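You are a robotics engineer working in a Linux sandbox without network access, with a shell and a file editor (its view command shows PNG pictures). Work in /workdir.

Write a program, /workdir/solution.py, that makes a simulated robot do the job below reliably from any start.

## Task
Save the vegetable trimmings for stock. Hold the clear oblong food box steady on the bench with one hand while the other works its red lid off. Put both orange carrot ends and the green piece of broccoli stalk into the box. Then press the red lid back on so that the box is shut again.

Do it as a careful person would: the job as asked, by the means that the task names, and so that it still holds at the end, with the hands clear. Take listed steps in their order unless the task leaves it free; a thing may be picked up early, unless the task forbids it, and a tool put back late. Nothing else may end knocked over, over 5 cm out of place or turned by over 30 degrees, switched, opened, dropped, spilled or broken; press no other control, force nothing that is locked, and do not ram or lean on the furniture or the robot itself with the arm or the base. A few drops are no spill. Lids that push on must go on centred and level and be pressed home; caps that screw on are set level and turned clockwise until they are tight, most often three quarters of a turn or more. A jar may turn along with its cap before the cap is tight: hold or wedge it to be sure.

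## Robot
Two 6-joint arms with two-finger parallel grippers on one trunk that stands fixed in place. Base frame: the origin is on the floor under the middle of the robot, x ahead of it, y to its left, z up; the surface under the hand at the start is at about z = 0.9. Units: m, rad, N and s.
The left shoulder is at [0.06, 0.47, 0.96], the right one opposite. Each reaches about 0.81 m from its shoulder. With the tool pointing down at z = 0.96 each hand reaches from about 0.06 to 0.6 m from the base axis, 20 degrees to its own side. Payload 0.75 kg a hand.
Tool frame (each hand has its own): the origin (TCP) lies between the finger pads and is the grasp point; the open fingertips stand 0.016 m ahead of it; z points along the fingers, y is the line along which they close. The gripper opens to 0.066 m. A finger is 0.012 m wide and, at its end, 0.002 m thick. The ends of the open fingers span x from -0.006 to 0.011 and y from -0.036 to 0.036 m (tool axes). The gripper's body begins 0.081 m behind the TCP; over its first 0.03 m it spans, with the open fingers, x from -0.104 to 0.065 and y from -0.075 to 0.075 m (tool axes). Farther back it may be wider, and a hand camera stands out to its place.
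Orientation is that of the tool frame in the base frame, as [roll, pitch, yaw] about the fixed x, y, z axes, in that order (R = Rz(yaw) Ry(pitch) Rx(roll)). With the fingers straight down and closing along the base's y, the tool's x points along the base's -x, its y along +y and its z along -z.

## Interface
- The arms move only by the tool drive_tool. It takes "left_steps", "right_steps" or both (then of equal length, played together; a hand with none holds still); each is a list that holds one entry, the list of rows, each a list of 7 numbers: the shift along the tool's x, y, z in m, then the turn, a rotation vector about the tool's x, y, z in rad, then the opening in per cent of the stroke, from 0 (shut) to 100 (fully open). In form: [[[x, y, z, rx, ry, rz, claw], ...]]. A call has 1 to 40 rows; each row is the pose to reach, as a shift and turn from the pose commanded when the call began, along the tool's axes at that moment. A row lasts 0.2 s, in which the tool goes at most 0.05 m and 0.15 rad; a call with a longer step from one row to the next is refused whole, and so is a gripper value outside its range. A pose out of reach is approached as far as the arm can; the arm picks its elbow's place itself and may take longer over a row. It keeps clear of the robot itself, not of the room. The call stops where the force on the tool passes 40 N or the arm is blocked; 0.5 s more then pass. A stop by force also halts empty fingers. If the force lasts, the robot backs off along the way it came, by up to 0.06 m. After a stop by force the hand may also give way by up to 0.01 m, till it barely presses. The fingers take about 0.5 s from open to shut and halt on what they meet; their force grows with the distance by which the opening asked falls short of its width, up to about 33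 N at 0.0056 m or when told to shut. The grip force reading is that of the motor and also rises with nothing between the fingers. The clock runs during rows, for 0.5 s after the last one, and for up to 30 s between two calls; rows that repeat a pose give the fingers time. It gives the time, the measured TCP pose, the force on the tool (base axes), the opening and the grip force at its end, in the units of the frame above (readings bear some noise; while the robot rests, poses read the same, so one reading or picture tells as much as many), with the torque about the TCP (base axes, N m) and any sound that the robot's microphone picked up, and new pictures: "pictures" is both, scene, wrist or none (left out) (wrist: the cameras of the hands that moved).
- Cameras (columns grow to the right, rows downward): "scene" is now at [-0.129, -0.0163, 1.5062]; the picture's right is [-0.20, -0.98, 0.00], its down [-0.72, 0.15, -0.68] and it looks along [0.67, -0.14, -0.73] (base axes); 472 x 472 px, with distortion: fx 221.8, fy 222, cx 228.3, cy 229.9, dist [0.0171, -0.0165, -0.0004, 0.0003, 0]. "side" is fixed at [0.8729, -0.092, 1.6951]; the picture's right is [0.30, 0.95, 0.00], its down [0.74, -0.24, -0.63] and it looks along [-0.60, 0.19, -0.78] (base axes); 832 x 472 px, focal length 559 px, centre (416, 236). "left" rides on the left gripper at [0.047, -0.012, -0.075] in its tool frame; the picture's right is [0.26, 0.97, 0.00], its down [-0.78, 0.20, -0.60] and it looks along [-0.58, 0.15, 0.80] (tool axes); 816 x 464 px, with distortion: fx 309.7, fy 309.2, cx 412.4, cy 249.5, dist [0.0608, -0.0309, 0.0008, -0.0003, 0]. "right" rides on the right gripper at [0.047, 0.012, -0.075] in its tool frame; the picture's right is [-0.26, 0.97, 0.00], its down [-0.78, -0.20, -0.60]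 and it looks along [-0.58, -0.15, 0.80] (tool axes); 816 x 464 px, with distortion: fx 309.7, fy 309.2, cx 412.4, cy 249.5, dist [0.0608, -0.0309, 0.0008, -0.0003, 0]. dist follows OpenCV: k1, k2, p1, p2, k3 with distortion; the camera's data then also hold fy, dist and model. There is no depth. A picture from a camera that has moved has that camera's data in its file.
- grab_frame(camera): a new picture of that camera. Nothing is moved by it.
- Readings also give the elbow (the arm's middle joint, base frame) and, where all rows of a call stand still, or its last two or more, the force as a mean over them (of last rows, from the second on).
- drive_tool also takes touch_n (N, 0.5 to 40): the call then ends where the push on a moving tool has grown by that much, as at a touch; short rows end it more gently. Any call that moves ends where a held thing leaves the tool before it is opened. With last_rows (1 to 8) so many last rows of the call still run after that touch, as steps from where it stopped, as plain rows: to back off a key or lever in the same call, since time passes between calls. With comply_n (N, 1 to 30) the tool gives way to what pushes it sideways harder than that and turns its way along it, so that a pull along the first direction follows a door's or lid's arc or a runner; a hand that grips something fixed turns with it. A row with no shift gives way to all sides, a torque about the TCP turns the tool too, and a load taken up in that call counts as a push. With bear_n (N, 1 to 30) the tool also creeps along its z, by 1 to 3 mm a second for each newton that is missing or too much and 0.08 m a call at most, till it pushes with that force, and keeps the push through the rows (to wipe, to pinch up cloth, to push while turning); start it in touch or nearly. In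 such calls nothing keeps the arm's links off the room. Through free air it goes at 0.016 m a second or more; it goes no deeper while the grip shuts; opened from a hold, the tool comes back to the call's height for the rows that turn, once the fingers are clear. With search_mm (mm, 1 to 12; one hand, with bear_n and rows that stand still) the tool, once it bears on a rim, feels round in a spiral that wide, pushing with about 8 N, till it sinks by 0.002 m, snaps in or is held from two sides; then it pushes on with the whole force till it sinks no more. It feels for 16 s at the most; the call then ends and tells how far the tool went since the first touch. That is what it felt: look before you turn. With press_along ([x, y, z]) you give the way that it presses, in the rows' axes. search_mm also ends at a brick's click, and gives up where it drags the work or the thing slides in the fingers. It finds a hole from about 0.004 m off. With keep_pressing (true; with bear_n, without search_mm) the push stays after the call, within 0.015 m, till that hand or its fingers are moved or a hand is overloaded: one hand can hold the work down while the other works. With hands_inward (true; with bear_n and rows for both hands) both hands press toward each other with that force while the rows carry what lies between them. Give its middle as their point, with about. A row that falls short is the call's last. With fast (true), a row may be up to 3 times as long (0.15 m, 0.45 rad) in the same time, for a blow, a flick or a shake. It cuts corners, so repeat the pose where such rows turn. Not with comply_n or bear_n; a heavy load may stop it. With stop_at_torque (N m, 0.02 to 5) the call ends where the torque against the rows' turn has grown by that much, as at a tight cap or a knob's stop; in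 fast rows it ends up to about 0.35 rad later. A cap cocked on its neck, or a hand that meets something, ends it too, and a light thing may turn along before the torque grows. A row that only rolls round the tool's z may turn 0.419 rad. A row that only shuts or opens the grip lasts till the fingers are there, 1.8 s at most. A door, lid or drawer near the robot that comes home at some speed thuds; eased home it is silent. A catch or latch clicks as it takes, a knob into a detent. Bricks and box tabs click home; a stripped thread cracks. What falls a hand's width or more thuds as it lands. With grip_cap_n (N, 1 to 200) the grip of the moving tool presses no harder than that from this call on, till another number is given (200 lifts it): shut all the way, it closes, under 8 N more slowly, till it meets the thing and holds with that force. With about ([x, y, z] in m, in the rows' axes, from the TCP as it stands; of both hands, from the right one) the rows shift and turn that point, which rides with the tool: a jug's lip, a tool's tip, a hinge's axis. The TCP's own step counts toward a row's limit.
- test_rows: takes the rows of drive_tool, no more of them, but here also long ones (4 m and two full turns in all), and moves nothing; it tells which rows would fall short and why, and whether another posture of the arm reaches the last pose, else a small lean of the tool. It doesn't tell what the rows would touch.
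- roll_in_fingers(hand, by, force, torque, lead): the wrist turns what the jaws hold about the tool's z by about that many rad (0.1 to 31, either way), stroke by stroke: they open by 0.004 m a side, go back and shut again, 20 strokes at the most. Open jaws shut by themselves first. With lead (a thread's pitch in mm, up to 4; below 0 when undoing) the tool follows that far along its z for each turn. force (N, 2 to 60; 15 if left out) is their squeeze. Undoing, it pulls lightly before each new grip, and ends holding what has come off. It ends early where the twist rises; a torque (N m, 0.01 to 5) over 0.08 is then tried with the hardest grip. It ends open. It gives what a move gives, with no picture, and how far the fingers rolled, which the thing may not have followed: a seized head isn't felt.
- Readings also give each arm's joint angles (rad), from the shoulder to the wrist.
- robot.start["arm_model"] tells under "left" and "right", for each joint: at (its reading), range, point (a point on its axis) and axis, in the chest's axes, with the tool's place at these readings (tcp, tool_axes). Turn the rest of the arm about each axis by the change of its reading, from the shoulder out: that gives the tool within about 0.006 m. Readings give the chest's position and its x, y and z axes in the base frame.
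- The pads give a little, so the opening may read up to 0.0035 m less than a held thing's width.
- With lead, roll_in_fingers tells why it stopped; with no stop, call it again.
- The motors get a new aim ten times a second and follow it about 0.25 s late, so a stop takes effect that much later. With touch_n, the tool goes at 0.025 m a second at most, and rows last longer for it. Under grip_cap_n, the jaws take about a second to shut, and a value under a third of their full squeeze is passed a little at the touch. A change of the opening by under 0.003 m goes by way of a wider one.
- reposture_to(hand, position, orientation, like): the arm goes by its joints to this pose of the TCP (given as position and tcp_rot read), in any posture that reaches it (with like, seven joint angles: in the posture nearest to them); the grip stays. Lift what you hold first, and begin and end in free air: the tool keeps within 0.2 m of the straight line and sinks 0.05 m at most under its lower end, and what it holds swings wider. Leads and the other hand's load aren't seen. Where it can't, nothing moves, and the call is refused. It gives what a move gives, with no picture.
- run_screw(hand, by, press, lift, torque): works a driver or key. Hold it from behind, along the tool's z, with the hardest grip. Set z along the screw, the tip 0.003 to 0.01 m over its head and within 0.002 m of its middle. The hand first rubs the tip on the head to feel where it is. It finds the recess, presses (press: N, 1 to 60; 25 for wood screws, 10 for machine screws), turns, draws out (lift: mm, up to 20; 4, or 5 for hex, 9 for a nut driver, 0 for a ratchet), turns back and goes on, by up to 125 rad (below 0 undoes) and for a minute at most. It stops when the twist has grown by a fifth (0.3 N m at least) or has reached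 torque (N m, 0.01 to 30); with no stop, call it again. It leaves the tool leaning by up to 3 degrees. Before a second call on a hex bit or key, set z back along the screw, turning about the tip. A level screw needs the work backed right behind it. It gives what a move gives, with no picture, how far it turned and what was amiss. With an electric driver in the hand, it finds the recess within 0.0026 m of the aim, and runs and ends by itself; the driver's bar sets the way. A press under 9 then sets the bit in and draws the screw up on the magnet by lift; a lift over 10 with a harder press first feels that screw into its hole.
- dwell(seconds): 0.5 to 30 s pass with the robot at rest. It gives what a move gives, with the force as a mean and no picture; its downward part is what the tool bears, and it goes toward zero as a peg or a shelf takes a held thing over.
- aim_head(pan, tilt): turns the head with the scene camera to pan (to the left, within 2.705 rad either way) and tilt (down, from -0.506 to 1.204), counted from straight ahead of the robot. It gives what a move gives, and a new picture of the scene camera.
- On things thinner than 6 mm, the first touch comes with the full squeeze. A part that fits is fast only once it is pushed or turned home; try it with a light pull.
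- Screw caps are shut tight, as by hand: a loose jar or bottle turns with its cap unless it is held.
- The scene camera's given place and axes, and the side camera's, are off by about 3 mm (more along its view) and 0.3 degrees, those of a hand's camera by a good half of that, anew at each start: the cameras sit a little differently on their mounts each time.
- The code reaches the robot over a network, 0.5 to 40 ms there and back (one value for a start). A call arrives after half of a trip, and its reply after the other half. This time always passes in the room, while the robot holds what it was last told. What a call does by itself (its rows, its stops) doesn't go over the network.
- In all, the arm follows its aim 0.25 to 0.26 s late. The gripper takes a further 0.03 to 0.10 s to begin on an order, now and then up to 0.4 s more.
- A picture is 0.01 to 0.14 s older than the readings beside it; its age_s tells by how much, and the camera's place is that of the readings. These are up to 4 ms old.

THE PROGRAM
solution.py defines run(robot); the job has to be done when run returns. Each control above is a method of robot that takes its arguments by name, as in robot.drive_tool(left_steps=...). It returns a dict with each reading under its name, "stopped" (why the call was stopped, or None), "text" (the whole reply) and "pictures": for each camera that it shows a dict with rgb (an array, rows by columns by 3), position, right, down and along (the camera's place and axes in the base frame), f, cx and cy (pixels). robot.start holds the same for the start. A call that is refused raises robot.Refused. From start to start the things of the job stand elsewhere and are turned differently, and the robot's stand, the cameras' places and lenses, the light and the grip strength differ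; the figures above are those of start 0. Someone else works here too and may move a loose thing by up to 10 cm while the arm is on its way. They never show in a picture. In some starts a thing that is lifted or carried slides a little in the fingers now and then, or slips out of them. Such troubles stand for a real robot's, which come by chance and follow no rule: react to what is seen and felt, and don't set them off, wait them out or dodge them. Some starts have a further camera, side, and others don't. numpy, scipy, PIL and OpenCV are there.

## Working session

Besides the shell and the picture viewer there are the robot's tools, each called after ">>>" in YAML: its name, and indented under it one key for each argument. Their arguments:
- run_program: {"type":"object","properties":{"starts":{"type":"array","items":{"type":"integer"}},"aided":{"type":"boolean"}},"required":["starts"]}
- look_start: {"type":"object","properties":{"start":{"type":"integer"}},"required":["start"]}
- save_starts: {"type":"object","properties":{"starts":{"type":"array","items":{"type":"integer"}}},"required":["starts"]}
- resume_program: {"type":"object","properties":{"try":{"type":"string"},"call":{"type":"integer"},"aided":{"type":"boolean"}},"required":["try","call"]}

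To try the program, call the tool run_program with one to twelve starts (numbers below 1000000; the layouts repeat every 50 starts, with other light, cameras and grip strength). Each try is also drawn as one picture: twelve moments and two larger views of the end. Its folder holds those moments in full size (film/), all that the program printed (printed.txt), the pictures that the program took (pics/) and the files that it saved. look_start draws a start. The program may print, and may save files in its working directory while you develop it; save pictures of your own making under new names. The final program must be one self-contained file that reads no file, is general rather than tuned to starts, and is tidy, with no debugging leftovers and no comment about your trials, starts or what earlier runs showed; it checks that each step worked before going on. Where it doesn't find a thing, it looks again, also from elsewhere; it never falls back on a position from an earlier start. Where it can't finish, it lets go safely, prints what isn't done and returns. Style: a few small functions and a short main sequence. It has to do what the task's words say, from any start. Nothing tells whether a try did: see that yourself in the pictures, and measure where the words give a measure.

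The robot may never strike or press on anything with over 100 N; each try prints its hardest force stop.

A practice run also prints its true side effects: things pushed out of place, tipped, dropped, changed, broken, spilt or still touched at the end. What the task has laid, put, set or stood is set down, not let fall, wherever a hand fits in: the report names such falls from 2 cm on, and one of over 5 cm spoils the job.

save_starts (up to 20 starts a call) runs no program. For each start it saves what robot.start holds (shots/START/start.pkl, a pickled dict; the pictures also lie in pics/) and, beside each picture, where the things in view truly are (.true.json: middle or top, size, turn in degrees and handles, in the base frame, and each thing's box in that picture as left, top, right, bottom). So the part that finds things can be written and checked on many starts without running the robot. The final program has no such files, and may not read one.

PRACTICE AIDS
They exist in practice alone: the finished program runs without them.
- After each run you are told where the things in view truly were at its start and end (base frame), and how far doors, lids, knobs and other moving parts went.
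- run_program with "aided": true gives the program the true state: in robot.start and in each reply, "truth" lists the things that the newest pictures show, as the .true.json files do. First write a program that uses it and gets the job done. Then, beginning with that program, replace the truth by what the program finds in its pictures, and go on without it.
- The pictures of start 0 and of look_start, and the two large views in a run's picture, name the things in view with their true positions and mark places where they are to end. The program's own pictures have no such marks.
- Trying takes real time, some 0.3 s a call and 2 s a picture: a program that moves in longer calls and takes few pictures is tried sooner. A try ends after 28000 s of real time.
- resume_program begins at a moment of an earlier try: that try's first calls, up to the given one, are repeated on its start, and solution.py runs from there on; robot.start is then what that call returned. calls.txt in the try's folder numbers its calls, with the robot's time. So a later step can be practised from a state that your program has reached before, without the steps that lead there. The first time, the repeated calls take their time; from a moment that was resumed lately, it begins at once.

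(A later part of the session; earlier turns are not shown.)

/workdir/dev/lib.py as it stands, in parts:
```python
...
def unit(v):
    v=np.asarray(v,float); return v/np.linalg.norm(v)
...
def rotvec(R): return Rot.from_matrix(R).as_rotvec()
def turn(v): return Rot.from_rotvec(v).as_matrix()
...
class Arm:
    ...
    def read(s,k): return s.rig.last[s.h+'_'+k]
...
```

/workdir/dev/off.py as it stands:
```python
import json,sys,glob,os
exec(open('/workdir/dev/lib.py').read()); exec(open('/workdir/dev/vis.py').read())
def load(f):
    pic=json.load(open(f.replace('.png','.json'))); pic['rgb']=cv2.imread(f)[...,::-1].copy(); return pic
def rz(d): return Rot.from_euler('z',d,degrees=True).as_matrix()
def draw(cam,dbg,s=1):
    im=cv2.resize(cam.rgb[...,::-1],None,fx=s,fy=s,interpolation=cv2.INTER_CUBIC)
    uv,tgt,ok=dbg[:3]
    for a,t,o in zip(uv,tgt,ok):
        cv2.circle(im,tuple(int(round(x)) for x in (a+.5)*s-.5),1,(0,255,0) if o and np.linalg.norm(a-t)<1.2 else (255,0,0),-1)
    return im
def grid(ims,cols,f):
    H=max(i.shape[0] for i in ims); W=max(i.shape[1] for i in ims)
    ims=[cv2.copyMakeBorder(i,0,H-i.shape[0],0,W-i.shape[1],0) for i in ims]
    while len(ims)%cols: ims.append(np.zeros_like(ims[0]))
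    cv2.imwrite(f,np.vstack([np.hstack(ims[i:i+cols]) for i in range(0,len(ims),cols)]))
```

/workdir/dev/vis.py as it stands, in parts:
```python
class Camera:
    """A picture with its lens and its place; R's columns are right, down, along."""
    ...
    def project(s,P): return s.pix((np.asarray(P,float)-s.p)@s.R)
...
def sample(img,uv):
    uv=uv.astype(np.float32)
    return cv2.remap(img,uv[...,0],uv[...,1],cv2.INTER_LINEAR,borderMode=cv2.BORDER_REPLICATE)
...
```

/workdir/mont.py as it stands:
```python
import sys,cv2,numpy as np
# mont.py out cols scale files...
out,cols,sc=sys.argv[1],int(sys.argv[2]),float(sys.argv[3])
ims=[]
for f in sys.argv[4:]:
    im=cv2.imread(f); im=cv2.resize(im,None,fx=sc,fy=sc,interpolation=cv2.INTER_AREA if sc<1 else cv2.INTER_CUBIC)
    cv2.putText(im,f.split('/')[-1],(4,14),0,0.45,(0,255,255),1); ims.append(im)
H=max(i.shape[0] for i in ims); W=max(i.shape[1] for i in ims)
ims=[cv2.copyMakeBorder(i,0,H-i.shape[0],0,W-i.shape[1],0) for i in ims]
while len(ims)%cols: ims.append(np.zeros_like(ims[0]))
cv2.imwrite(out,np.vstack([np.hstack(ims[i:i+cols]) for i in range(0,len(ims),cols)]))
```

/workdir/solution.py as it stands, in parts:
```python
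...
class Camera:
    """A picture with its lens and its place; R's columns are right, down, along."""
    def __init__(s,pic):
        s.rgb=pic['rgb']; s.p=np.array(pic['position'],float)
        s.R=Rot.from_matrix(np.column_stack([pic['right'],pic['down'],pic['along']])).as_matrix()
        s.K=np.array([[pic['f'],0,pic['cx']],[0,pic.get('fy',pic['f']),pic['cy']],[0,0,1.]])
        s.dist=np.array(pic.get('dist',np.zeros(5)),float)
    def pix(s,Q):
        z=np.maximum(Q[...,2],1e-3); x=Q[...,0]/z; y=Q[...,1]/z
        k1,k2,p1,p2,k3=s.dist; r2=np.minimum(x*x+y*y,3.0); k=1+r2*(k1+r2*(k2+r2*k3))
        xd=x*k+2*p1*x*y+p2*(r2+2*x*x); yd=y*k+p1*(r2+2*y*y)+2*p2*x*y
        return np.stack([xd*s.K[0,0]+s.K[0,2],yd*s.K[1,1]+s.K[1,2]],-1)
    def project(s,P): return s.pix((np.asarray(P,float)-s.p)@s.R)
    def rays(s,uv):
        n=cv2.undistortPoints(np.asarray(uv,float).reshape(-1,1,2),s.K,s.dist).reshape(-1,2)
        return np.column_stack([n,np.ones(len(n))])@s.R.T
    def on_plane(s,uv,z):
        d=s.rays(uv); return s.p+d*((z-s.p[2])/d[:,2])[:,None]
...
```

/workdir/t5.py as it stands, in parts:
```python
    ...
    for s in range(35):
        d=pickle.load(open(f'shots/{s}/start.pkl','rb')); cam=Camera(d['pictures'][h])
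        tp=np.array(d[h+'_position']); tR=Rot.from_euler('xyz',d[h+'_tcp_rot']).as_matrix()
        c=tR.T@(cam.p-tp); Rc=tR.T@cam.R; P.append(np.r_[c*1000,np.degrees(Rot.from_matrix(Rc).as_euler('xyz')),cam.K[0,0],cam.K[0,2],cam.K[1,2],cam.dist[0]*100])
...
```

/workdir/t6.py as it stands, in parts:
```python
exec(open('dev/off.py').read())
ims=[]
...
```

View /workdir/v/a.png

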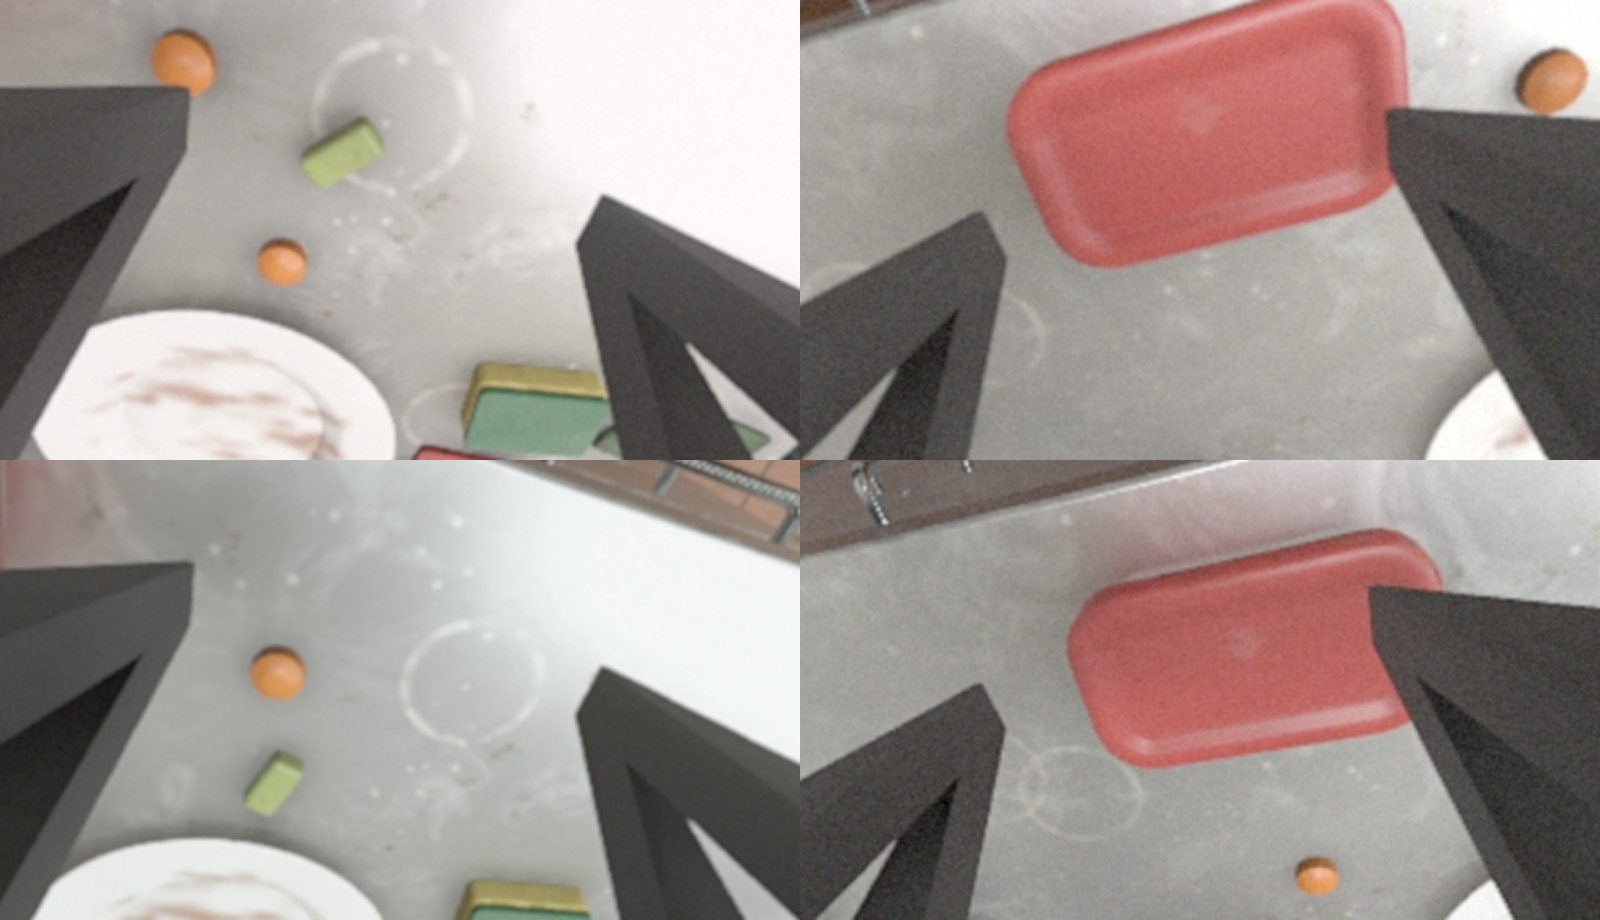

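```bash
cd /workdir; cat > t7.py <<'E'
exec(open('dev/off.py').read())
from scipy.optimize import least_squares
def edges(P):
    x1,x2,y0,z0,t,k1,k2,m1,m2=P; out=[]
    d=np.linspace(0.002,0.03,15)[:,None]
    for s in(1,-1):
        up=np.array([x1,s*(y0+t),z0])+d*np.array([k1,s*m1,-1]); inn=np.array([x2,s*y0,z0])+d*np.array([-k2,s*m2,-1])
        tip=np.array([x1,s*y0,z0])+np.linspace(0.15,0.85,8)[:,None]*np.array([x2-x1,0,0])
        out+=[(up[::-1],s),(tip,s),(inn,s)]
    X=np.vstack([e for e,s in out]); T=np.vstack([np.tile(unit(e[-1]-e[0])*s,(len(e),1)) for e,s in out])
    return X,T
def dark_edges(cam,uv,n,reach):
    s=np.arange(-reach-3,reach+3.01,0.5); g=np.sqrt(sample(cam.rgb.max(-1).astype(np.float32),uv[:,None]+n[:,None]*s[None,:,None]))
    w=5; a=g[:,:-2*w]; b=g[:,2*w:]; step=(b-a)*(a<9.5); k=step.argmax(1); i=np.arange(len(uv))
    win=g[i[:,None],k[:,None]+np.arange(2*w+1)]**2; lo=win[:,:2].mean(1); hi=win[:,-2:].mean(1)
    frac=np.clip((hi[:,None]-win)/(hi-lo+1e-6)[:,None],0,1)
    return s[w:-w][k]+(frac.sum(1)-w-0.5)*0.5,step[i,k]>1.5
def mounted(cam,p,R,x):
    import copy; c=copy.copy(cam); c.p=p+x[:3]; c.R=turn(x[3:])@R; return c
P=np.array([0.008,-0.003,0.034,0.016,0.002,0.21,0.21,0.25,0.02])
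data=[]
for i in range(35):
    st=pickle.load(open(f'shots/{i}/start.pkl','rb'))
    for h in('left','right'):
        cam=Camera(st['pictures'][h]); p=np.array(st[h+'_position']); R=Rot.from_euler('xyz',st[h+'_tcp_rot']).as_matrix()
        data.append(dict(i=i,h=h,cam=cam,p=R.T@(cam.p-p),R=R.T@cam.R,x=np.zeros(6)))
W=np.array([1/.002]*3+[1/.004]*3)
def fit(d,P,reaches):
    X,T=edges(P); x=d['x']
    for reach in reaches:
        c=mounted(d['cam'],d['p'],d['R'],x); uv=c.project(X); t=c.project(X+1e-4*T)-uv; t/=np.linalg.norm(t,axis=1)[:,None]; n=np.column_stack([-t[:,1],t[:,0]])
        off,ok=dark_edges(c,uv,n,reach); tg=uv+n*off[:,None]
        f=lambda x:np.concatenate([((mounted(d['cam'],d['p'],d['R'],x).project(X)-tg)*n).sum(1)*ok/1.5,x*W])
        x=least_squares(f,x,loss='cauchy',f_scale=max(reach/5,1.0),x_scale=1/W).x
    d.update(x=x,tg=tg,n=n,ok=ok,r=f(x)[:-6]*1.5,uv=mounted(d['cam'],d['p'],d['R'],x).project(X))
for d in data: fit(d,P,(24,14,8))
for it in range(4):
    good=[d for d in data if (d['ok']&(np.abs(d['r'])<3)).sum()>50]
    def res(v):
        X,T=edges(v[:9]); xs=v[9:].reshape(-1,6)
        return np.concatenate([((mounted(d['cam'],d['p'],d['R'],x).project(X)-d['tg'])*d['n']).sum(1)*d['ok']/1.5 for d,x in zip(good,xs)]+[(xs*W).ravel(),(v[:9]-P0)/np.array([.003,.003,.0005,.0005,.001,.1,.1,.1,.1])])
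    P0=np.array([0.008,-0.003,0.034,0.016,0.002,0.21,0.21,0.25,0.02])
    from scipy.sparse import lil_matrix
    m=76; S=lil_matrix((len(good)*(m+6)+9,9+6*len(good))); S[:,:9]=1
    for j in range(len(good)): S[j*m:(j+1)*m,9+6*j:15+6*j]=1; S[len(good)*m+6*j:len(good)*m+6*j+6,9+6*j:15+6*j]=1
    v=least_squares(res,np.concatenate([P]+[d['x'] for d in good]),jac_sparsity=S,loss='cauchy',x_scale='jac',max_nfev=30).x
    P=v[:9]
    for d,x in zip(good,v[9:].reshape(-1,6)): d['x']=x
    for d in data: fit(d,P,(12,6,3))
    print(len(good),P.round(5))
for h in('left','right'):
    g=[d for d in good if d['h']==h]; xs=np.array([d['x'] for d in g]); ps=np.array([d['p'] for d in g])
    print(h,len(g),'mean',xs.mean(0)*1000,'sd',xs.std(0)*1000,'sd true',(xs[:,:3]+ps).std(0)*1000,'rep sd',ps.std(0)*1000)
    print(' rms',np.array([np.sqrt(np.mean(d['r'][d['ok']&(np.abs(d['r'])<2)]**2)) for d in g]).round(2),[int((d['ok']&(np.abs(d['r'])<1.2)).sum()) for d in g])
ims=[draw(d['cam'],(d['uv'],d['tg'],d['ok']),2)[200:660,440:1240] for d in data[:8]]
grid(ims,2,'v/a.png')
E
time python3 t7.py
```

```text
62 [ 0.0079 -0.0026  0.034   0.0162  0.0013  0.22    0.2426  0.2657  0.0304]
64 [ 0.0079 -0.0026  0.034   0.0162  0.0011  0.2219  0.2544  0.2824  0.0366]
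62 [ 0.0079 -0.0026  0.0339  0.0162  0.0009  0.2268  0.2598  0.2902  0.0421]
62 [ 0.0078 -0.0026  0.0339  0.0162  0.0009  0.2306  0.2639  0.3025  0.0478]
left 27 mean [ 0.1038  1.2597 -3.6027  7.8811  1.6328  6.9044] sd [ 2.4855  2.6102  4.659  11.3268  1.604  30.2672] sd true [2.3681 2.5669 4.631 ] rep sd [0.5879 0.6327 0.165 ]
 rms [0.62 0.35 0.16 0.27 0.54 0.19 0.51 0.27 0.23 0.33 0.54 0.61 0.27 0.23 0.25 0.71 0.38 0.2  0.56 0.49 0.59 0.25 0.64 0.47 0.58 0.43 0.52] [49, 53, 76, 76, 47, 76, 51, 75, 76, 58, 58, 47, 76, 76, 76, 45, 51, 76, 50, 49, 49, 66, 45, 48, 51, 64, 51]
right 35 mean [-0.3466 -0.5427 -2.799  -8.0241  0.912   0.6315] sd [1.9308 1.3193 1.8909 4.393  0.9536 0.8251] sd true [1.5231 0.765  1.8787] rep sd [1.079  1.0719 0.1842]
 rms [0.19 0.17 0.21 0.23 0.23 0.18 0.22 0.18 0.21 0.27 0.19 0.18 0.28 0.2  0.22 0.25 0.19 0.29 0.31 0.2  0.24 0.22 0.29 0.23 0.26 0.2  0.18 0.22 0.24 0.27 0.23
 0.21 0.23 0.24 0.23] [76, 76, 76, 76, 76, 76, 76, 76, 76, 75, 76, 76, 74, 76, 76, 76, 76, 76, 76, 76, 76, 76, 75, 76, 76, 76, 76, 76, 76, 76, 75, 76, 76, 76, 76]
real	0m21.552s
user	0m20.640s
sys	0m0.397s
```

```bash
cd /workdir; cat > t8.py <<'E'
src=open('t7.py').read().split('for it in range(4):')[0]
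exec(src.replace("P=np.array([0.008,-0.003,0.034,0.016,0.002,0.21,0.21,0.25,0.02])","P=np.array([0.0078,-0.0026,0.034,0.016,0.001,0.24,0.28,0.33,0.06])"))
P0=P.copy(); SP=np.array([.003,.003,.0003,.0005,.002,.3,.3,.3,.3])
def r1(d,P,x): return ((mounted(d['cam'],d['p'],d['R'],x).project(edges(P)[0])-d['tg'])*d['n']).sum(1)*d['ok']/0.6
for it in range(8):
    good=[d for d in data if (d['ok']&(np.abs(d['r'])<3)).sum()>72]
    N=9+6*len(good); H=np.zeros((N,N)); g=np.zeros(N); H[:9,:9]=np.diag(1/SP**2); g[:9]=(P-P0)/SP**2
    for j,d in enumerate(good):
        r=r1(d,P,d['x']); J=np.column_stack([(r1(d,P+np.eye(9)[k]*1e-6,d['x'])-r)/1e-6 for k in range(9)]+[(r1(d,P,d['x']+np.eye(6)[k]*1e-6)-r)/1e-6 for k in range(6)])
        w=1/(1+(r/2)**2); ix=np.r_[0:9,9+6*j:15+6*j]; H[np.ix_(ix,ix)]+=J.T@(J*w[:,None]); g[ix]+=J.T@(w*r)
        H[ix[9:],ix[9:]]+=W**2; g[ix[9:]]+=W**2*d['x']
    dv=-np.linalg.solve(H,g); P=P+dv[:9]
    for j,d in enumerate(good): d['x']=d['x']+dv[9+6*j:15+6*j]
    for d in data: fit(d,P,(12,6,3))
    print(len(good),P.round(5))
for h in('left','right'):
    g=[d for d in good if d['h']==h]; xs=np.array([d['x'] for d in g]); ps=np.array([d['p'] for d in g])
    print(h,len(g),'mean',xs.mean(0)*1000,'sd',xs.std(0)*1000,'sd true',(xs[:,:3]+ps).std(0)*1000,'rep sd',ps.std(0)*1000)
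    print(' rms',np.array([np.sqrt(np.mean(d['r'][d['ok']&(np.abs(d['r'])<2)]**2)) for d in g]).round(2))
    print(np.column_stack([[d['i'] for d in g],(ps-ps.mean(0))*1000,xs*1000]).round(1)[:12])
E
time python3 t8.py
```

```text
44 [ 0.0081 -0.0016  0.0332  0.0166  0.0028  0.2075  0.3532  0.4113  0.0955]
44 [ 0.0081 -0.0016  0.0332  0.0166  0.003   0.2054  0.3605  0.4145  0.0991]
44 [ 0.0081 -0.0016  0.0332  0.0166  0.003   0.205   0.3608  0.4154  0.0991]
44 [ 0.0081 -0.0016  0.0332  0.0166  0.003   0.2052  0.3607  0.4149  0.0991]
44 [ 0.0081 -0.0016  0.0332  0.0166  0.003   0.2053  0.3606  0.4145  0.099 ]
44 [ 0.0081 -0.0016  0.0332  0.0166  0.003   0.2051  0.3608  0.4152  0.0991]
44 [ 0.0081 -0.0016  0.0332  0.0166  0.003   0.2051  0.3607  0.4152  0.0991]
44 [ 0.0081 -0.0016  0.0332  0.0166  0.003   0.205   0.3607  0.4154  0.0991]
left 9 mean [ 0.6696 -0.1881 -0.8833 -0.2626  0.1578  0.1505] sd [2.2183 1.404  1.6524 1.0986 0.5488 1.8306] sd true [2.25   1.0763 1.5915] rep sd [0.4205 0.6509 0.2163]
 rms [0.13 0.13 0.15 0.13 0.13 0.16 0.14 0.18 0.21]
[[ 3.  -1.  -0.1  0.1 -1.3 -0.7 -0.8 -0.  -0.8 -1. ]
 [ 4.   0.5 -0.7 -0.1 -0.8 -0.7 -0.2 -0.9 -0.4  4. ]
 [ 7.   0.  -0.7 -0.3 -1.1  2.1  2.5 -1.8 -0.1  0.8]
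 [ 9.   0.1  0.6 -0.1  4.7 -1.8 -3.9  1.1  0.7 -1.3]
 [10.   0.  -0.7 -0.1  1.1  1.2 -1.2 -0.7  0.2 -0.5]
 [14.  -0.1  0.7  0.1  2.3 -2.4 -2.4 -0.7  0.7  2. ]
 [15.  -0.2  0.8  0.1  3.2  0.3 -0.1  1.3  1.1 -1.9]
 [16.   0.4  0.7 -0.1  0.4 -0.9 -0.6  0.9  0.1 -1.4]
 [21.   0.3 -0.5  0.5 -2.4  1.1 -1.3 -1.6 -0.2  0.7]]
right 35 mean [-0.1908 -0.0024 -0.0531 -0.0739 -0.1327 -0.1701] sd [1.9831 1.4668 1.8505 1.1621 0.6426 1.7689] sd true [1.5828 0.9643 1.8389] rep sd [1.079  1.0719 0.1842]
 rms [0.15 0.12 0.18 0.16 0.16 0.14 0.15 0.14 0.14 0.16 0.11 0.15 0.22 0.17 0.16 0.15 0.13 0.12 0.22 0.15 0.12 0.12 0.12 0.09 0.1  0.14 0.15 0.12 0.12 0.15 0.1
 0.14 0.14 0.11 0.15]
[[ 0.   1.1  0.4 -0.2 -0.2  0.1 -1.8 -1.1 -0.2  2.3]
 [ 1.   1.3 -0.6  0.3 -0.3  1.2 -1.5 -0.4 -0.7  0.6]
 [ 2.   1.   0.4  0.1 -1.4 -1.9 -1.7  2.4 -0.6 -2.6]
 [ 3.   1.4  0.9 -0.1 -0.3 -1.  -0.9  0.6 -0.6  0.4]
 [ 4.  -1.2  0.3 -0.2  5.5  1.9 -2.9 -0.6  0.6  1.3]
 [ 5.   1.6  0.1 -0.1 -2.9  1.2 -0.3  0.4 -0.3 -0.8]
 [ 6.  -1.1 -1.6 -0.1  0.3  0.3 -0.6  1.1 -0.4 -1.9]
 [ 7.  -0.2  1.4  0.1 -1.5 -0.1  3.6 -1.7 -0.5  2.3]
 [ 8.  -1.3  0.  -0.3  1.   0.3  2.3  0.5 -0.1 -0.4]
 [ 9.  -0.1 -1.2 -0.1 -0.4  0.5  0.7 -0.2 -0.3 -0.2]
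 [10.  -0.5  1.2 -0.1 -0.3 -1.6 -0.1 -1.1  0.3  3.7]
 [11.   0.8 -1.2  0.1 -4.5  2.5  2.1 -3.9 -0.7  1.3]]
real	0m24.551s
user	0m24.298s
sys	0m0.120s
```

```bash
cd /workdir
python3 mont.py v/a.png 2 1 runs/008_start0/pics/005_left.png runs/008_start0/pics/007_left.png runs/008_start0/pics/012_left.png runs/008_start0/pics/016_left.png
```

```text
(no output)
```

View /workdir/v/a.png

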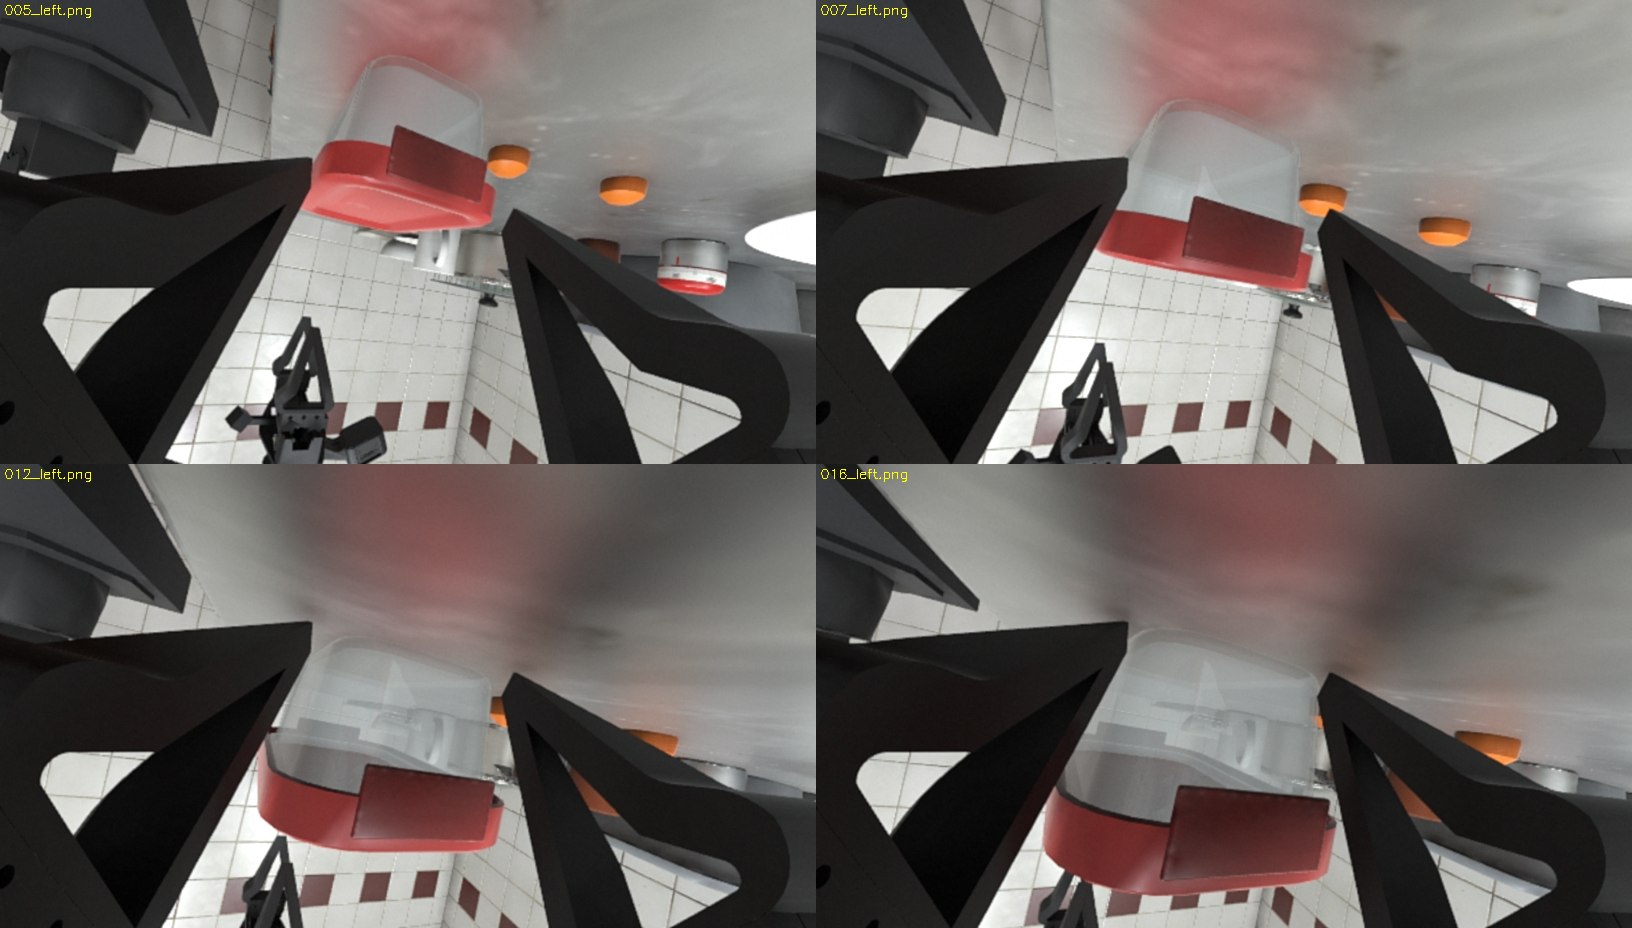

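```bash
cd /workdir; cp dev/vis.py dev/vis_old.py; cat > dev/vis.py <<'E'
UP=np.array([0,0,1.])
class Camera:
    """A picture with its lens and its place; R's columns are right, down, along."""
    def __init__(s,pic):
        s.rgb=pic['rgb']; s.p=np.array(pic['position'],float)
        s.R=Rot.from_matrix(np.column_stack([pic['right'],pic['down'],pic['along']])).as_matrix()
        s.K=np.array([[pic['f'],0,pic['cx']],[0,pic.get('fy',pic['f']),pic['cy']],[0,0,1.]])
        s.dist=np.array(pic.get('dist',np.zeros(5)),float); s.hidden=np.zeros(s.rgb.shape[:2],np.uint8)
    def project(s,P):
        Q=(np.asarray(P,float)-s.p)@s.R
        z=np.maximum(Q[...,2],1e-3); x=Q[...,0]/z; y=Q[...,1]/z
        k1,k2,p1,p2,k3=s.dist; r2=np.minimum(x*x+y*y,3.0); k=1+r2*(k1+r2*(k2+r2*k3))
        xd=x*k+2*p1*x*y+p2*(r2+2*x*x); yd=y*k+p1*(r2+2*y*y)+2*p2*x*y
        return np.stack([xd*s.K[0,0]+s.K[0,2],yd*s.K[1,1]+s.K[1,2]],-1)
    def rays(s,uv):
        n=cv2.undistortPoints(np.asarray(uv,float).reshape(-1,1,2),s.K,s.dist).reshape(-1,2)
        return np.column_stack([n,np.ones(len(n))])@s.R.T
    def on_plane(s,uv,z):
        d=s.rays(uv); return s.p+d*((z-s.p[2])/d[:,2])[:,None]
    def shows(s,uv):
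        H,W=s.hidden.shape; u,v=np.clip(np.round(uv),-1,9999).astype(int).T
        return (u>3)&(u<W-4)&(v>3)&(v<H-4)&(s.hidden[v%H,u%W]==0)
def sample(img,uv):
    uv=uv.astype(np.float32)
    return cv2.remap(img,uv[...,0],uv[...,1],cv2.INTER_LINEAR,borderMode=cv2.BORDER_REPLICATE)
def oblong(a,b,r,n=120):
    """evenly spaced points round a rounded rectangle, and their outward normals"""
    t=np.radians(np.concatenate([np.linspace(0,90,31)+90*k for k in range(4)]+[[360]]))
    sx,sy=np.array([(1,1)]*31+[(-1,1)]*31+[(-1,-1)]*31+[(1,-1)]*31+[(1,1)]).T
    P=np.column_stack([sx*(a-r)+r*np.cos(t),sy*(b-r)+r*np.sin(t)])
    s=np.r_[0,np.cumsum(np.linalg.norm(np.diff(P,axis=0),axis=1))]; u=(np.arange(n)+.5)/n*s[-1]; t=np.interp(u,s,t)
    return np.column_stack([np.interp(u,s,P[:,0]),np.interp(u,s,P[:,1]),0*u]),np.column_stack([np.cos(t),np.sin(t),0*t])
LIDP=dict(a=0.085,b=0.049,r=0.029,h=0.017,tw=0.025,tz=0.0263,to=0.0013)
def lid_edges(eye,Q=None):
    """red outline of the lid as seen from eye (lid frame): points, tangents, directions away from the red"""
    Q=Q or LIDP; P,N=oblong(Q['a'],Q['b'],Q['r']); T=np.cross(UP,N); facing=((eye-P)*N).sum(1); front=facing>0
    top=front!=(eye[2]>0); low=front.copy(); parts=[]
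    for end in(1,-1):
        x=end*(Q['a']+Q['to'])
        if end*(eye[0]-x)>0:
            low&=~((end*P[:,0]>0.07)&(np.abs(P[:,1])<Q['tw']+0.004))
            parts+=[([x,y,-Q['tz']],[0,1,0],-UP) for y in np.linspace(-.9,.9,14)*Q['tw']]
            parts+=[([x,y*Q['tw'],-Q['tz']+z],UP,[0,y,0]) for y in(1,-1) for z in(.0015,.003,.0045,.006)]
    for i in np.flatnonzero(front!=np.roll(front,1)):
        k=facing[i]/(facing[i]-facing[i-1]); at=P[i]+k*(P[i-1]-P[i])
        parts+=[(at-UP*z*Q['h'],UP,N[i]) for z in(.2,.4,.6,.8)]
    parts+=list(zip(P[top],T[top],N[top]+UP))+[(p-UP*Q['h'],t,-UP) for p,t in zip(P[low],T[low])]
    return np.array(parts,float).transpose(1,0,2)
def finger_edges(eye=None,half=0.033,depth=np.linspace(0.002,0.03,15)):
    parts=[]
    for s in(1,-1):
        y=s*(half+0.0002)
        for at,way,out in(([.0081,y+s*.003,.0166],[.205,s*.415,-1],[1,0,0]),([-.0016,y,.0166],[-.361,s*.099,-1],[0,-s,0])):
            parts+=[(np.add(at,np.multiply(way,d)),way,out) for d in depth]
        parts+=[([x,y,.0166],[1,0,0],[0,-s,0]) for x in np.linspace(0,.0065,8)]
    return np.array(parts,float).transpose(1,0,2)
def redness(rgb):
    f=rgb.astype(np.float32); return (f[...,0]-0.5*(f[...,1]+f[...,2]))/(f.sum(-1)+25)
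def leaves_red(inner,outer):
    a,b=redness(inner),redness(outer); return (a-b)*(a>0.10)*(b<0.6*a)/0.06
def leaves_dark(inner,outer):
    a,b=np.sqrt(inner.max(-1)),np.sqrt(outer.max(-1)); return (b-a)*(a<9.5)/1.5
def find_steps(cam,uv,normal,reach,contrast):
    """offset along each normal to the strongest step of the given kind, and whether there is one"""
    s=np.arange(-reach-3,reach+3.01,0.5); w=5; c=s[w:-w]; i=np.arange(len(uv))
    line=sample(cam.rgb.astype(np.float32),uv[:,None]+normal[:,None]*s[None,:,None])
    step=contrast(line[:,:-2*w],line[:,2*w:]); k=np.argmax(step*np.exp(-0.3*(c/reach)**2),1)
    win=line[i[:,None],k[:,None]+np.arange(2*w+1)]; b=win[:,-2:].mean(1); d=win[:,:2].mean(1)-b
    share=np.clip(((win-b[:,None])*d[:,None]).sum(-1)/((d*d).sum(-1)[:,None]+1e-6),0,1)
    return c[k]+(share.sum(1)-w-0.5)*0.5,step[i,k]>1
def fit_edges(cam,edges,contrast,pose,spread,reaches,pivot=None,nudge=(0,0,0)):
    """moves pose so that the model's edges lie on the picture's; spread: how far it may be off (3 x m, 3 x rad)"""
    p0,R0=pose; pivot=p0 if pivot is None else pivot; W=1/np.asarray(spread,float)**2; x=np.r_[nudge,0,0,0.]
    def posed(x):
        S=turn(x[3:]); return pivot+x[:3]+S@(p0-pivot),S@R0
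    for reach in reaches:
        p,R=posed(x); X,T,O=edges(R.T@(cam.p-p))
        uv=cam.project(X@R.T+p); t=cam.project((X+1e-4*T)@R.T+p)-uv; o=cam.project((X+1e-4*O)@R.T+p)-uv
        n=np.column_stack([t[:,1],-t[:,0]]); n*=(np.sign((n*o).sum(1))/(np.linalg.norm(n,axis=1)+1e-12))[:,None]
        off,ok=find_steps(cam,uv,n,reach,contrast); target=uv+n*off[:,None]; shown=cam.shows(uv); ok&=cam.shows(target)
        if ok.sum()<10: return pose,0,0.,(uv,target,ok)
        def miss(x):
            p,R=posed(x); return ((cam.project(X[ok]@R.T+p)-target[ok])*n[ok]).sum(1)
        for it in range(4):
            r=miss(x); J=np.column_stack([(miss(x+d)-r)/1e-5 for d in np.eye(6)*1e-5])
            w=0.25/(1+(r/max(reach/(4+it*2),0.6))**2)
            x=x-np.linalg.solve(J.T@(J*w[:,None])+np.diag(W),J.T@(w*r)+W*x)
    hits=int((np.abs(r)<1.2).sum())
    return posed(x),hits,hits/max(shown.sum(),1),(uv,target,ok,r)
E
cat > dev/off.py <<'E'
import json,sys,glob,os
exec(open('/workdir/dev/lib.py').read()); exec(open('/workdir/dev/vis.py').read())
def load(f):
    pic=json.load(open(f.replace('.png','.json'))); pic['rgb']=cv2.imread(f)[...,::-1].copy(); return pic
def rz(d): return Rot.from_euler('z',d,degrees=True).as_matrix()
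def draw(cam,dbg,s=1):
    im=cv2.resize(cam.rgb[...,::-1],None,fx=s,fy=s,interpolation=cv2.INTER_CUBIC)
    uv,tgt,ok=dbg[:3]
    for a,t,o in zip(uv,tgt,ok):
        if np.abs(a).max()<5000: cv2.circle(im,tuple(int(round(x)) for x in (a+.5)*s-.5),1,(0,255,0) if o and np.linalg.norm(a-t)<1.2 else (255,0,0),-1)
    return im
def grid(ims,cols,f):
    H=max(i.shape[0] for i in ims); W=max(i.shape[1] for i in ims)
    ims=[cv2.copyMakeBorder(i,0,H-i.shape[0],0,W-i.shape[1],0) for i in ims]
    while len(ims)%cols: ims.append(np.zeros_like(ims[0]))
    cv2.imwrite(f,np.vstack([np.hstack(ims[i:i+cols]) for i in range(0,len(ims),cols)]))
E
cat > t9.py <<'E'
exec(open('dev/off.py').read())
st=pickle.load(open('shots/0/start.pkl','rb')); h='left'
c=Camera(st['pictures'][h]); p=np.array(st[h+'_position']); R=Rot.from_euler('xyz',st[h+'_tcp_rot']).as_matrix()
mp,mR=R.T@(c.p-p),R.T@c.R; print(mp*1000)
ims=[]
for f in sorted(glob.glob('runs/008_start0/pics/*left.png'))[1:5]+sorted(glob.glob('runs/007_start0/pics/*left.png'))[1:5]:
    cam=Camera(load(f)); R=cam.R@mR.T; p=cam.p-R@mp
    (pt,Rt),n,fr,dbg=fit_edges(cam,finger_edges,leaves_dark,(p,R),[.002]*3+[.004]*3,(20,12,6,3),pivot=cam.p)
    print(f[5:],'tips',(R.T@(pt-p)*1000).round(1),n,round(fr,2),end=' ')
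    lid=(np.array([.36,-.142,.968]),rz(-90)); S=turn(np.radians([1.5,0,-2.7])).T
    guess=(pt+S@(lid[0]-pt-np.array([-2.8,4,-3.1])/1000),S@lid[1])
    (pl,Rl),n,fr,dbg=fit_edges(cam,lid_edges,leaves_red,guess,[.005]*3+[.03]*3,(12,8,5,3,3),pivot=pt)
    S=lid[1]@Rl.T; print('dp',((lid[0]+S@(pt-pl)-p)*1000).round(1),np.degrees(rotvec(S)).round(1),n,round(fr,2),np.sqrt(np.mean(np.minimum(dbg[3]**2,1.44))).round(2))
    ims.append(draw(cam,dbg,2)[60:,400:1200])
grid(ims[:4],2,'v/a.png')
E
python3 t9.py
```

```text
[ 46.6472 -12.4711 -75.1679]
008_start0/pics/005_left.png tips [-2.7  0.3  0.4] 74 0.97 dp [-1.1  4.  -1.1] [ 1.6 -0.1 -3.5] 99 0.73 0.73
008_start0/pics/007_left.png tips [-2.7  0.3  0.5] 76 1.0 dp [-1.9  4.7 -0.8] [ 3.3  0.6 -7. ] 88 0.7 0.72
008_start0/pics/012_left.png tips [-2.7  0.3  0.4] 74 0.97 dp [-2.8 -0.1 -0.9] [ 1.4 -0.3 -3.6] 51 0.4 0.78
008_start0/pics/016_left.png tips [-2.7  0.3  0.5] 76 1.0 dp [-8.8  3.9 -1.6] [ 1.  -0.5 -2.1] 55 0.44 0.77
007_start0/pics/005_left.png tips [-2.7  0.3  0.4] 67 0.88 dp [-2.3  4.5 -0.1] [ 1.2  0.1 -2.6] 132 0.97 0.41
007_start0/pics/008_left.png tips [-2.7  0.3  0.4] 68 0.89 dp [-3.   1.3 -1. ] [ 1.4 -0.2 -3.1] 49 0.7 0.76
007_start0/pics/013_left.png tips [-2.7  0.3  0.4] 71 0.93 dp [-3.6  0.6 -0.1] [ 1.  -0.3 -2.8] 45 0.64 0.77
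007_start0/pics/014_left.png tips [-2.5  0.3 -0.3] 60 0.79 dp [-2.3  5.9  1.9] [ 1.5 -0.1 -2.6] 16 0.24 0.59
```

View /workdir/v/a.png

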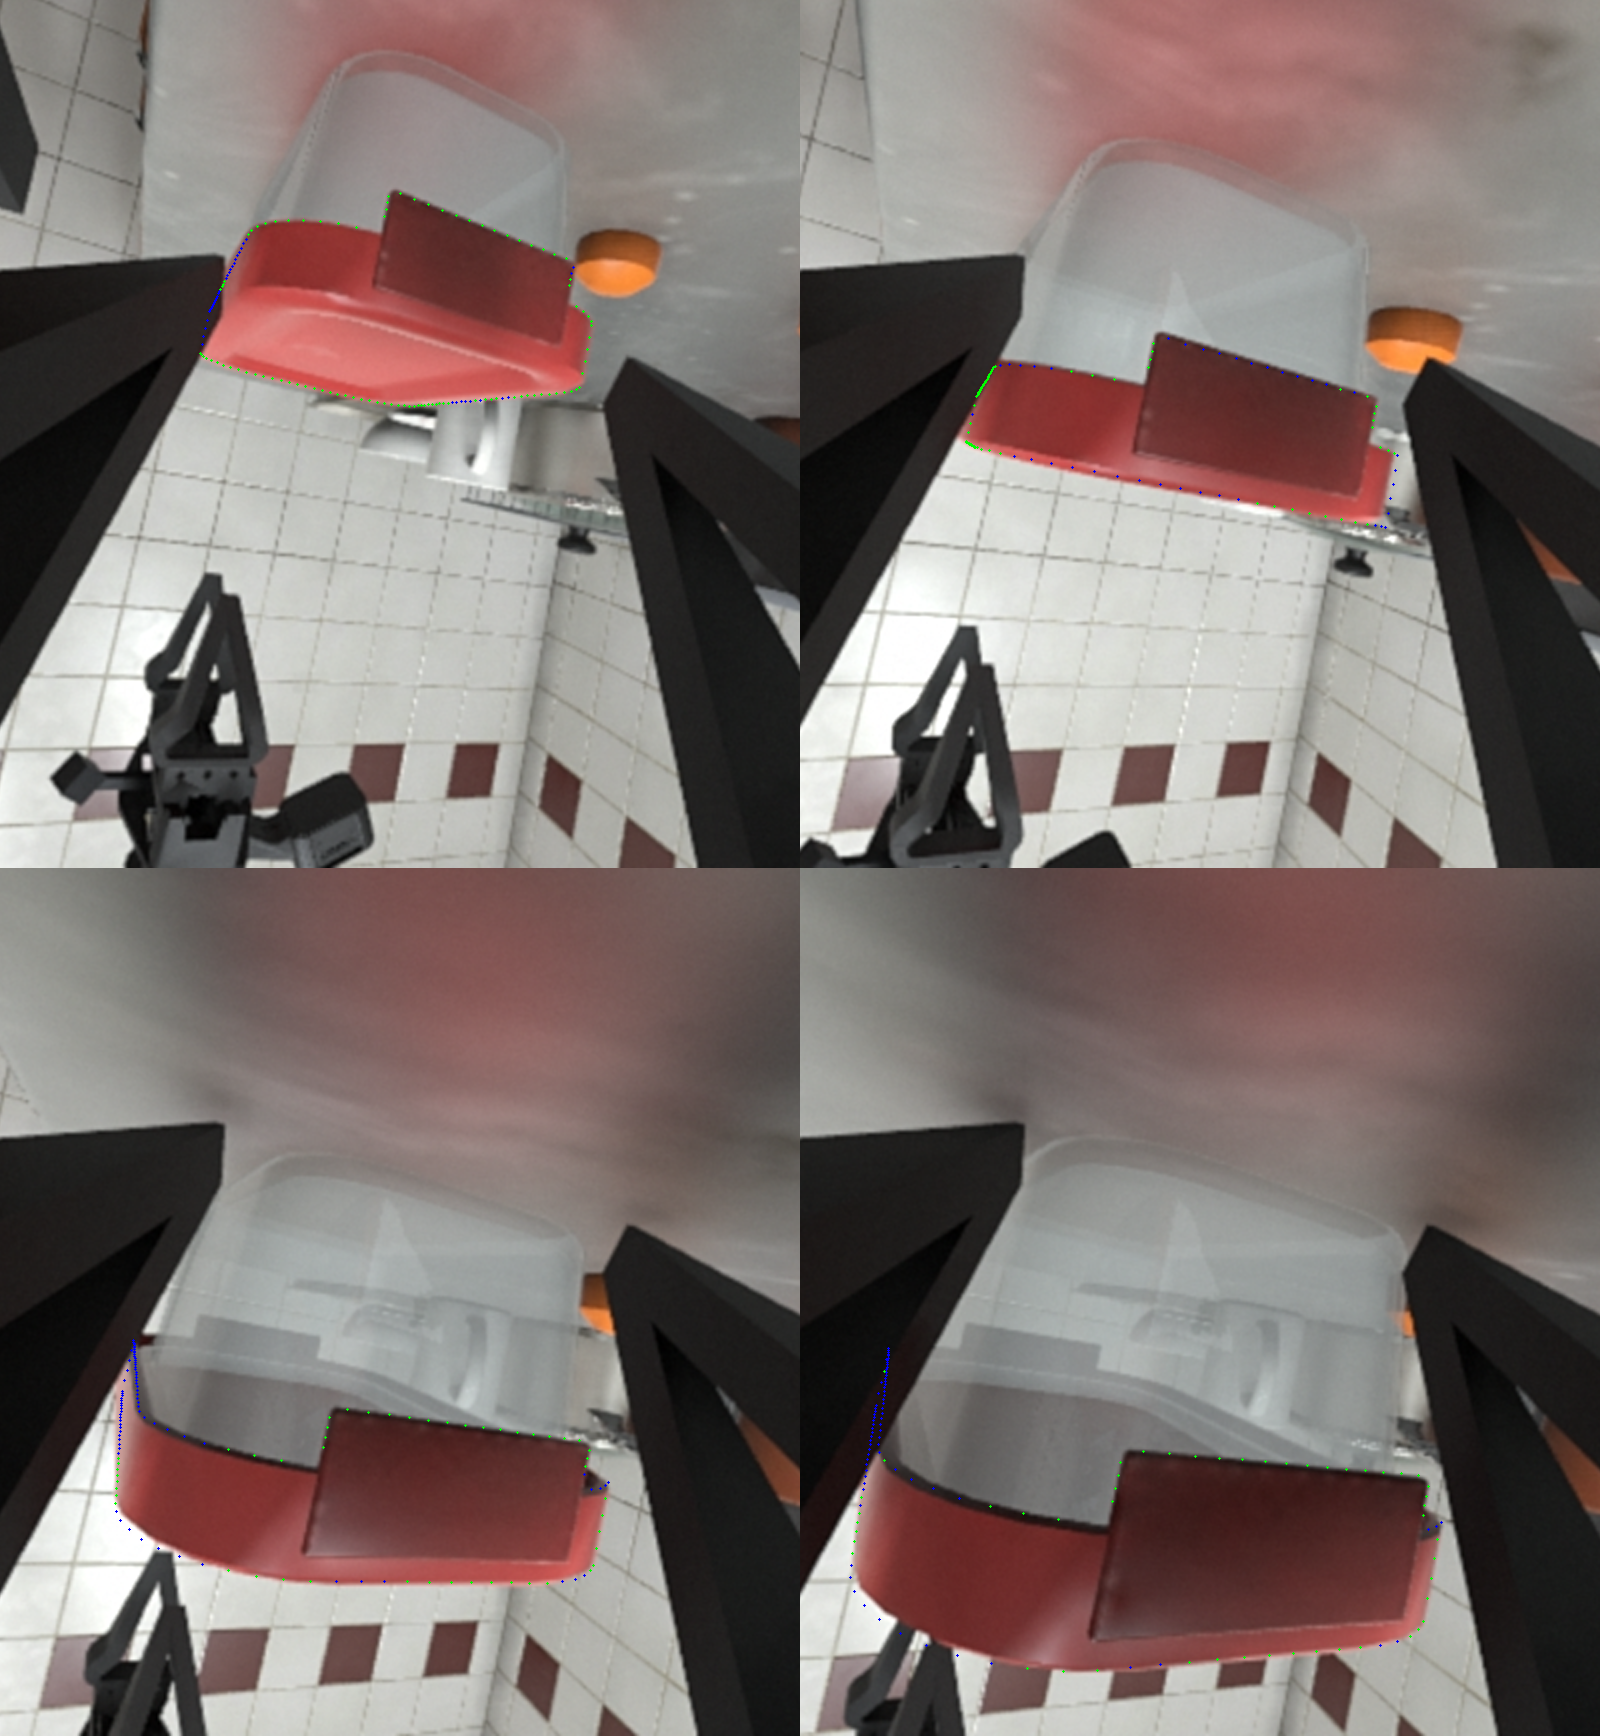

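```bash
cd /workdir; cat > t6.py <<'E'
exec(open('dev/off.py').read())
ims=[]
for f,(x,y) in [('runs/008_start0/pics/016_left.png',(215,290)),('runs/008_start0/pics/016_left.png',(400,290)),('runs/008_start0/pics/007_left.png',(260,170)),('runs/008_start0/pics/007_left.png',(390,170))]:
    im=cv2.imread(f)[y:y+150,x:x+160]; im=(255*(im/255.)**0.7).astype(np.uint8)
    ims.append(cv2.resize(im[::-1,::-1],None,fx=4,fy=4,interpolation=cv2.INTER_CUBIC))
grid([ims[1],ims[0],ims[3],ims[2]],2,'v/a.png')
E
python3 t6.py; ls runs/00[3-6]*/pics/*[tt].png | tr '\n' ' '
```

```text
runs/003_start0/pics/000_left.png runs/003_start0/pics/000_right.png runs/003_start0/pics/001_right.png runs/003_start0/pics/002_right.png runs/003_start0/pics/003_right.png runs/003_start0/pics/004_right.png runs/003_start0/pics/007_right.png runs/003_start0/pics/008_right.png runs/003_start0/pics/010_right.png runs/003_start0/pics/011_right.png runs/004_start0/pics/000_left.png runs/004_start0/pics/000_right.png runs/004_start0/pics/003_right.png runs/004_start0/pics/007_right.png runs/004_start0/pics/011_right.png runs/004_start0/pics/015_right.png runs/004_start0/pics/019_right.png runs/004_start0/pics/023_right.png runs/004_start0/pics/027_right.png runs/004_start0/pics/031_right.png runs/005_start0/pics/000_left.png runs/005_start0/pics/000_right.png runs/005_start0/pics/005_right.png runs/005_start0/pics/009_right.png runs/005_start0/pics/013_right.png runs/005_start0/pics/016_right.png runs/005_start0/pics/020_right.png runs/005_start0/pics/023_right.png runs/005_start0/pics/027_right.png runs/005_start0/pics/030_right.png runs/005_start0/pics/034_right.png runs/005_start0/pics/037_right.png runs/005_start0/pics/041_right.png runs/005_start0/pics/044_right.png runs/005_start0/pics/048_right.png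 runs/005_start0/pics/051_right.png runs/005_start0/pics/055_right.png runs/005_start0/pics/062_left.png runs/005_start0/pics/066_left.png runs/005_start0/pics/069_left.png runs/005_start0/pics/073_left.png runs/005_start0/pics/077_left.png runs/005_start0/pics/080_left.png runs/005_start0/pics/084_left.png runs/005_start0/pics/087_left.png runs/005_start0/pics/091_left.png runs/005_start0/pics/094_left.png runs/005_start0/pics/098_left.png runs/005_start0/pics/101_left.png runs/005_start0/pics/105_left.png runs/005_start0/pics/108_left.png runs/005_start0/pics/112_left.png runs/006_start0/pics/000_left.png runs/006_start0/pics/000_right.png runs/006_start0/pics/005_left.png runs/006_start0/pics/008_left.png runs/006_start0/pics/013_left.png runs/006_start0/pics/014_left.png runs/006_start0/pics/015_left.png runs/006_start0/pics/019_right.png runs/006_start0/pics/022_right.png runs/006_start0/pics/026_right.png runs/006_start0/pics/027_right.png runs/006_start0/pics/028_right.png runs/006_start0/pics/029_right.png runs/006_start0/pics/031_right.png runs/006_start0/pics/033_right.png runs/006_start0/pics/035_right.png runs/006_start0/pics/037_right.png runs/006_start0/pics/039_right.png runs/006_start0/pics/041_right.png runs/006_start0/pics/043_right.png 
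```

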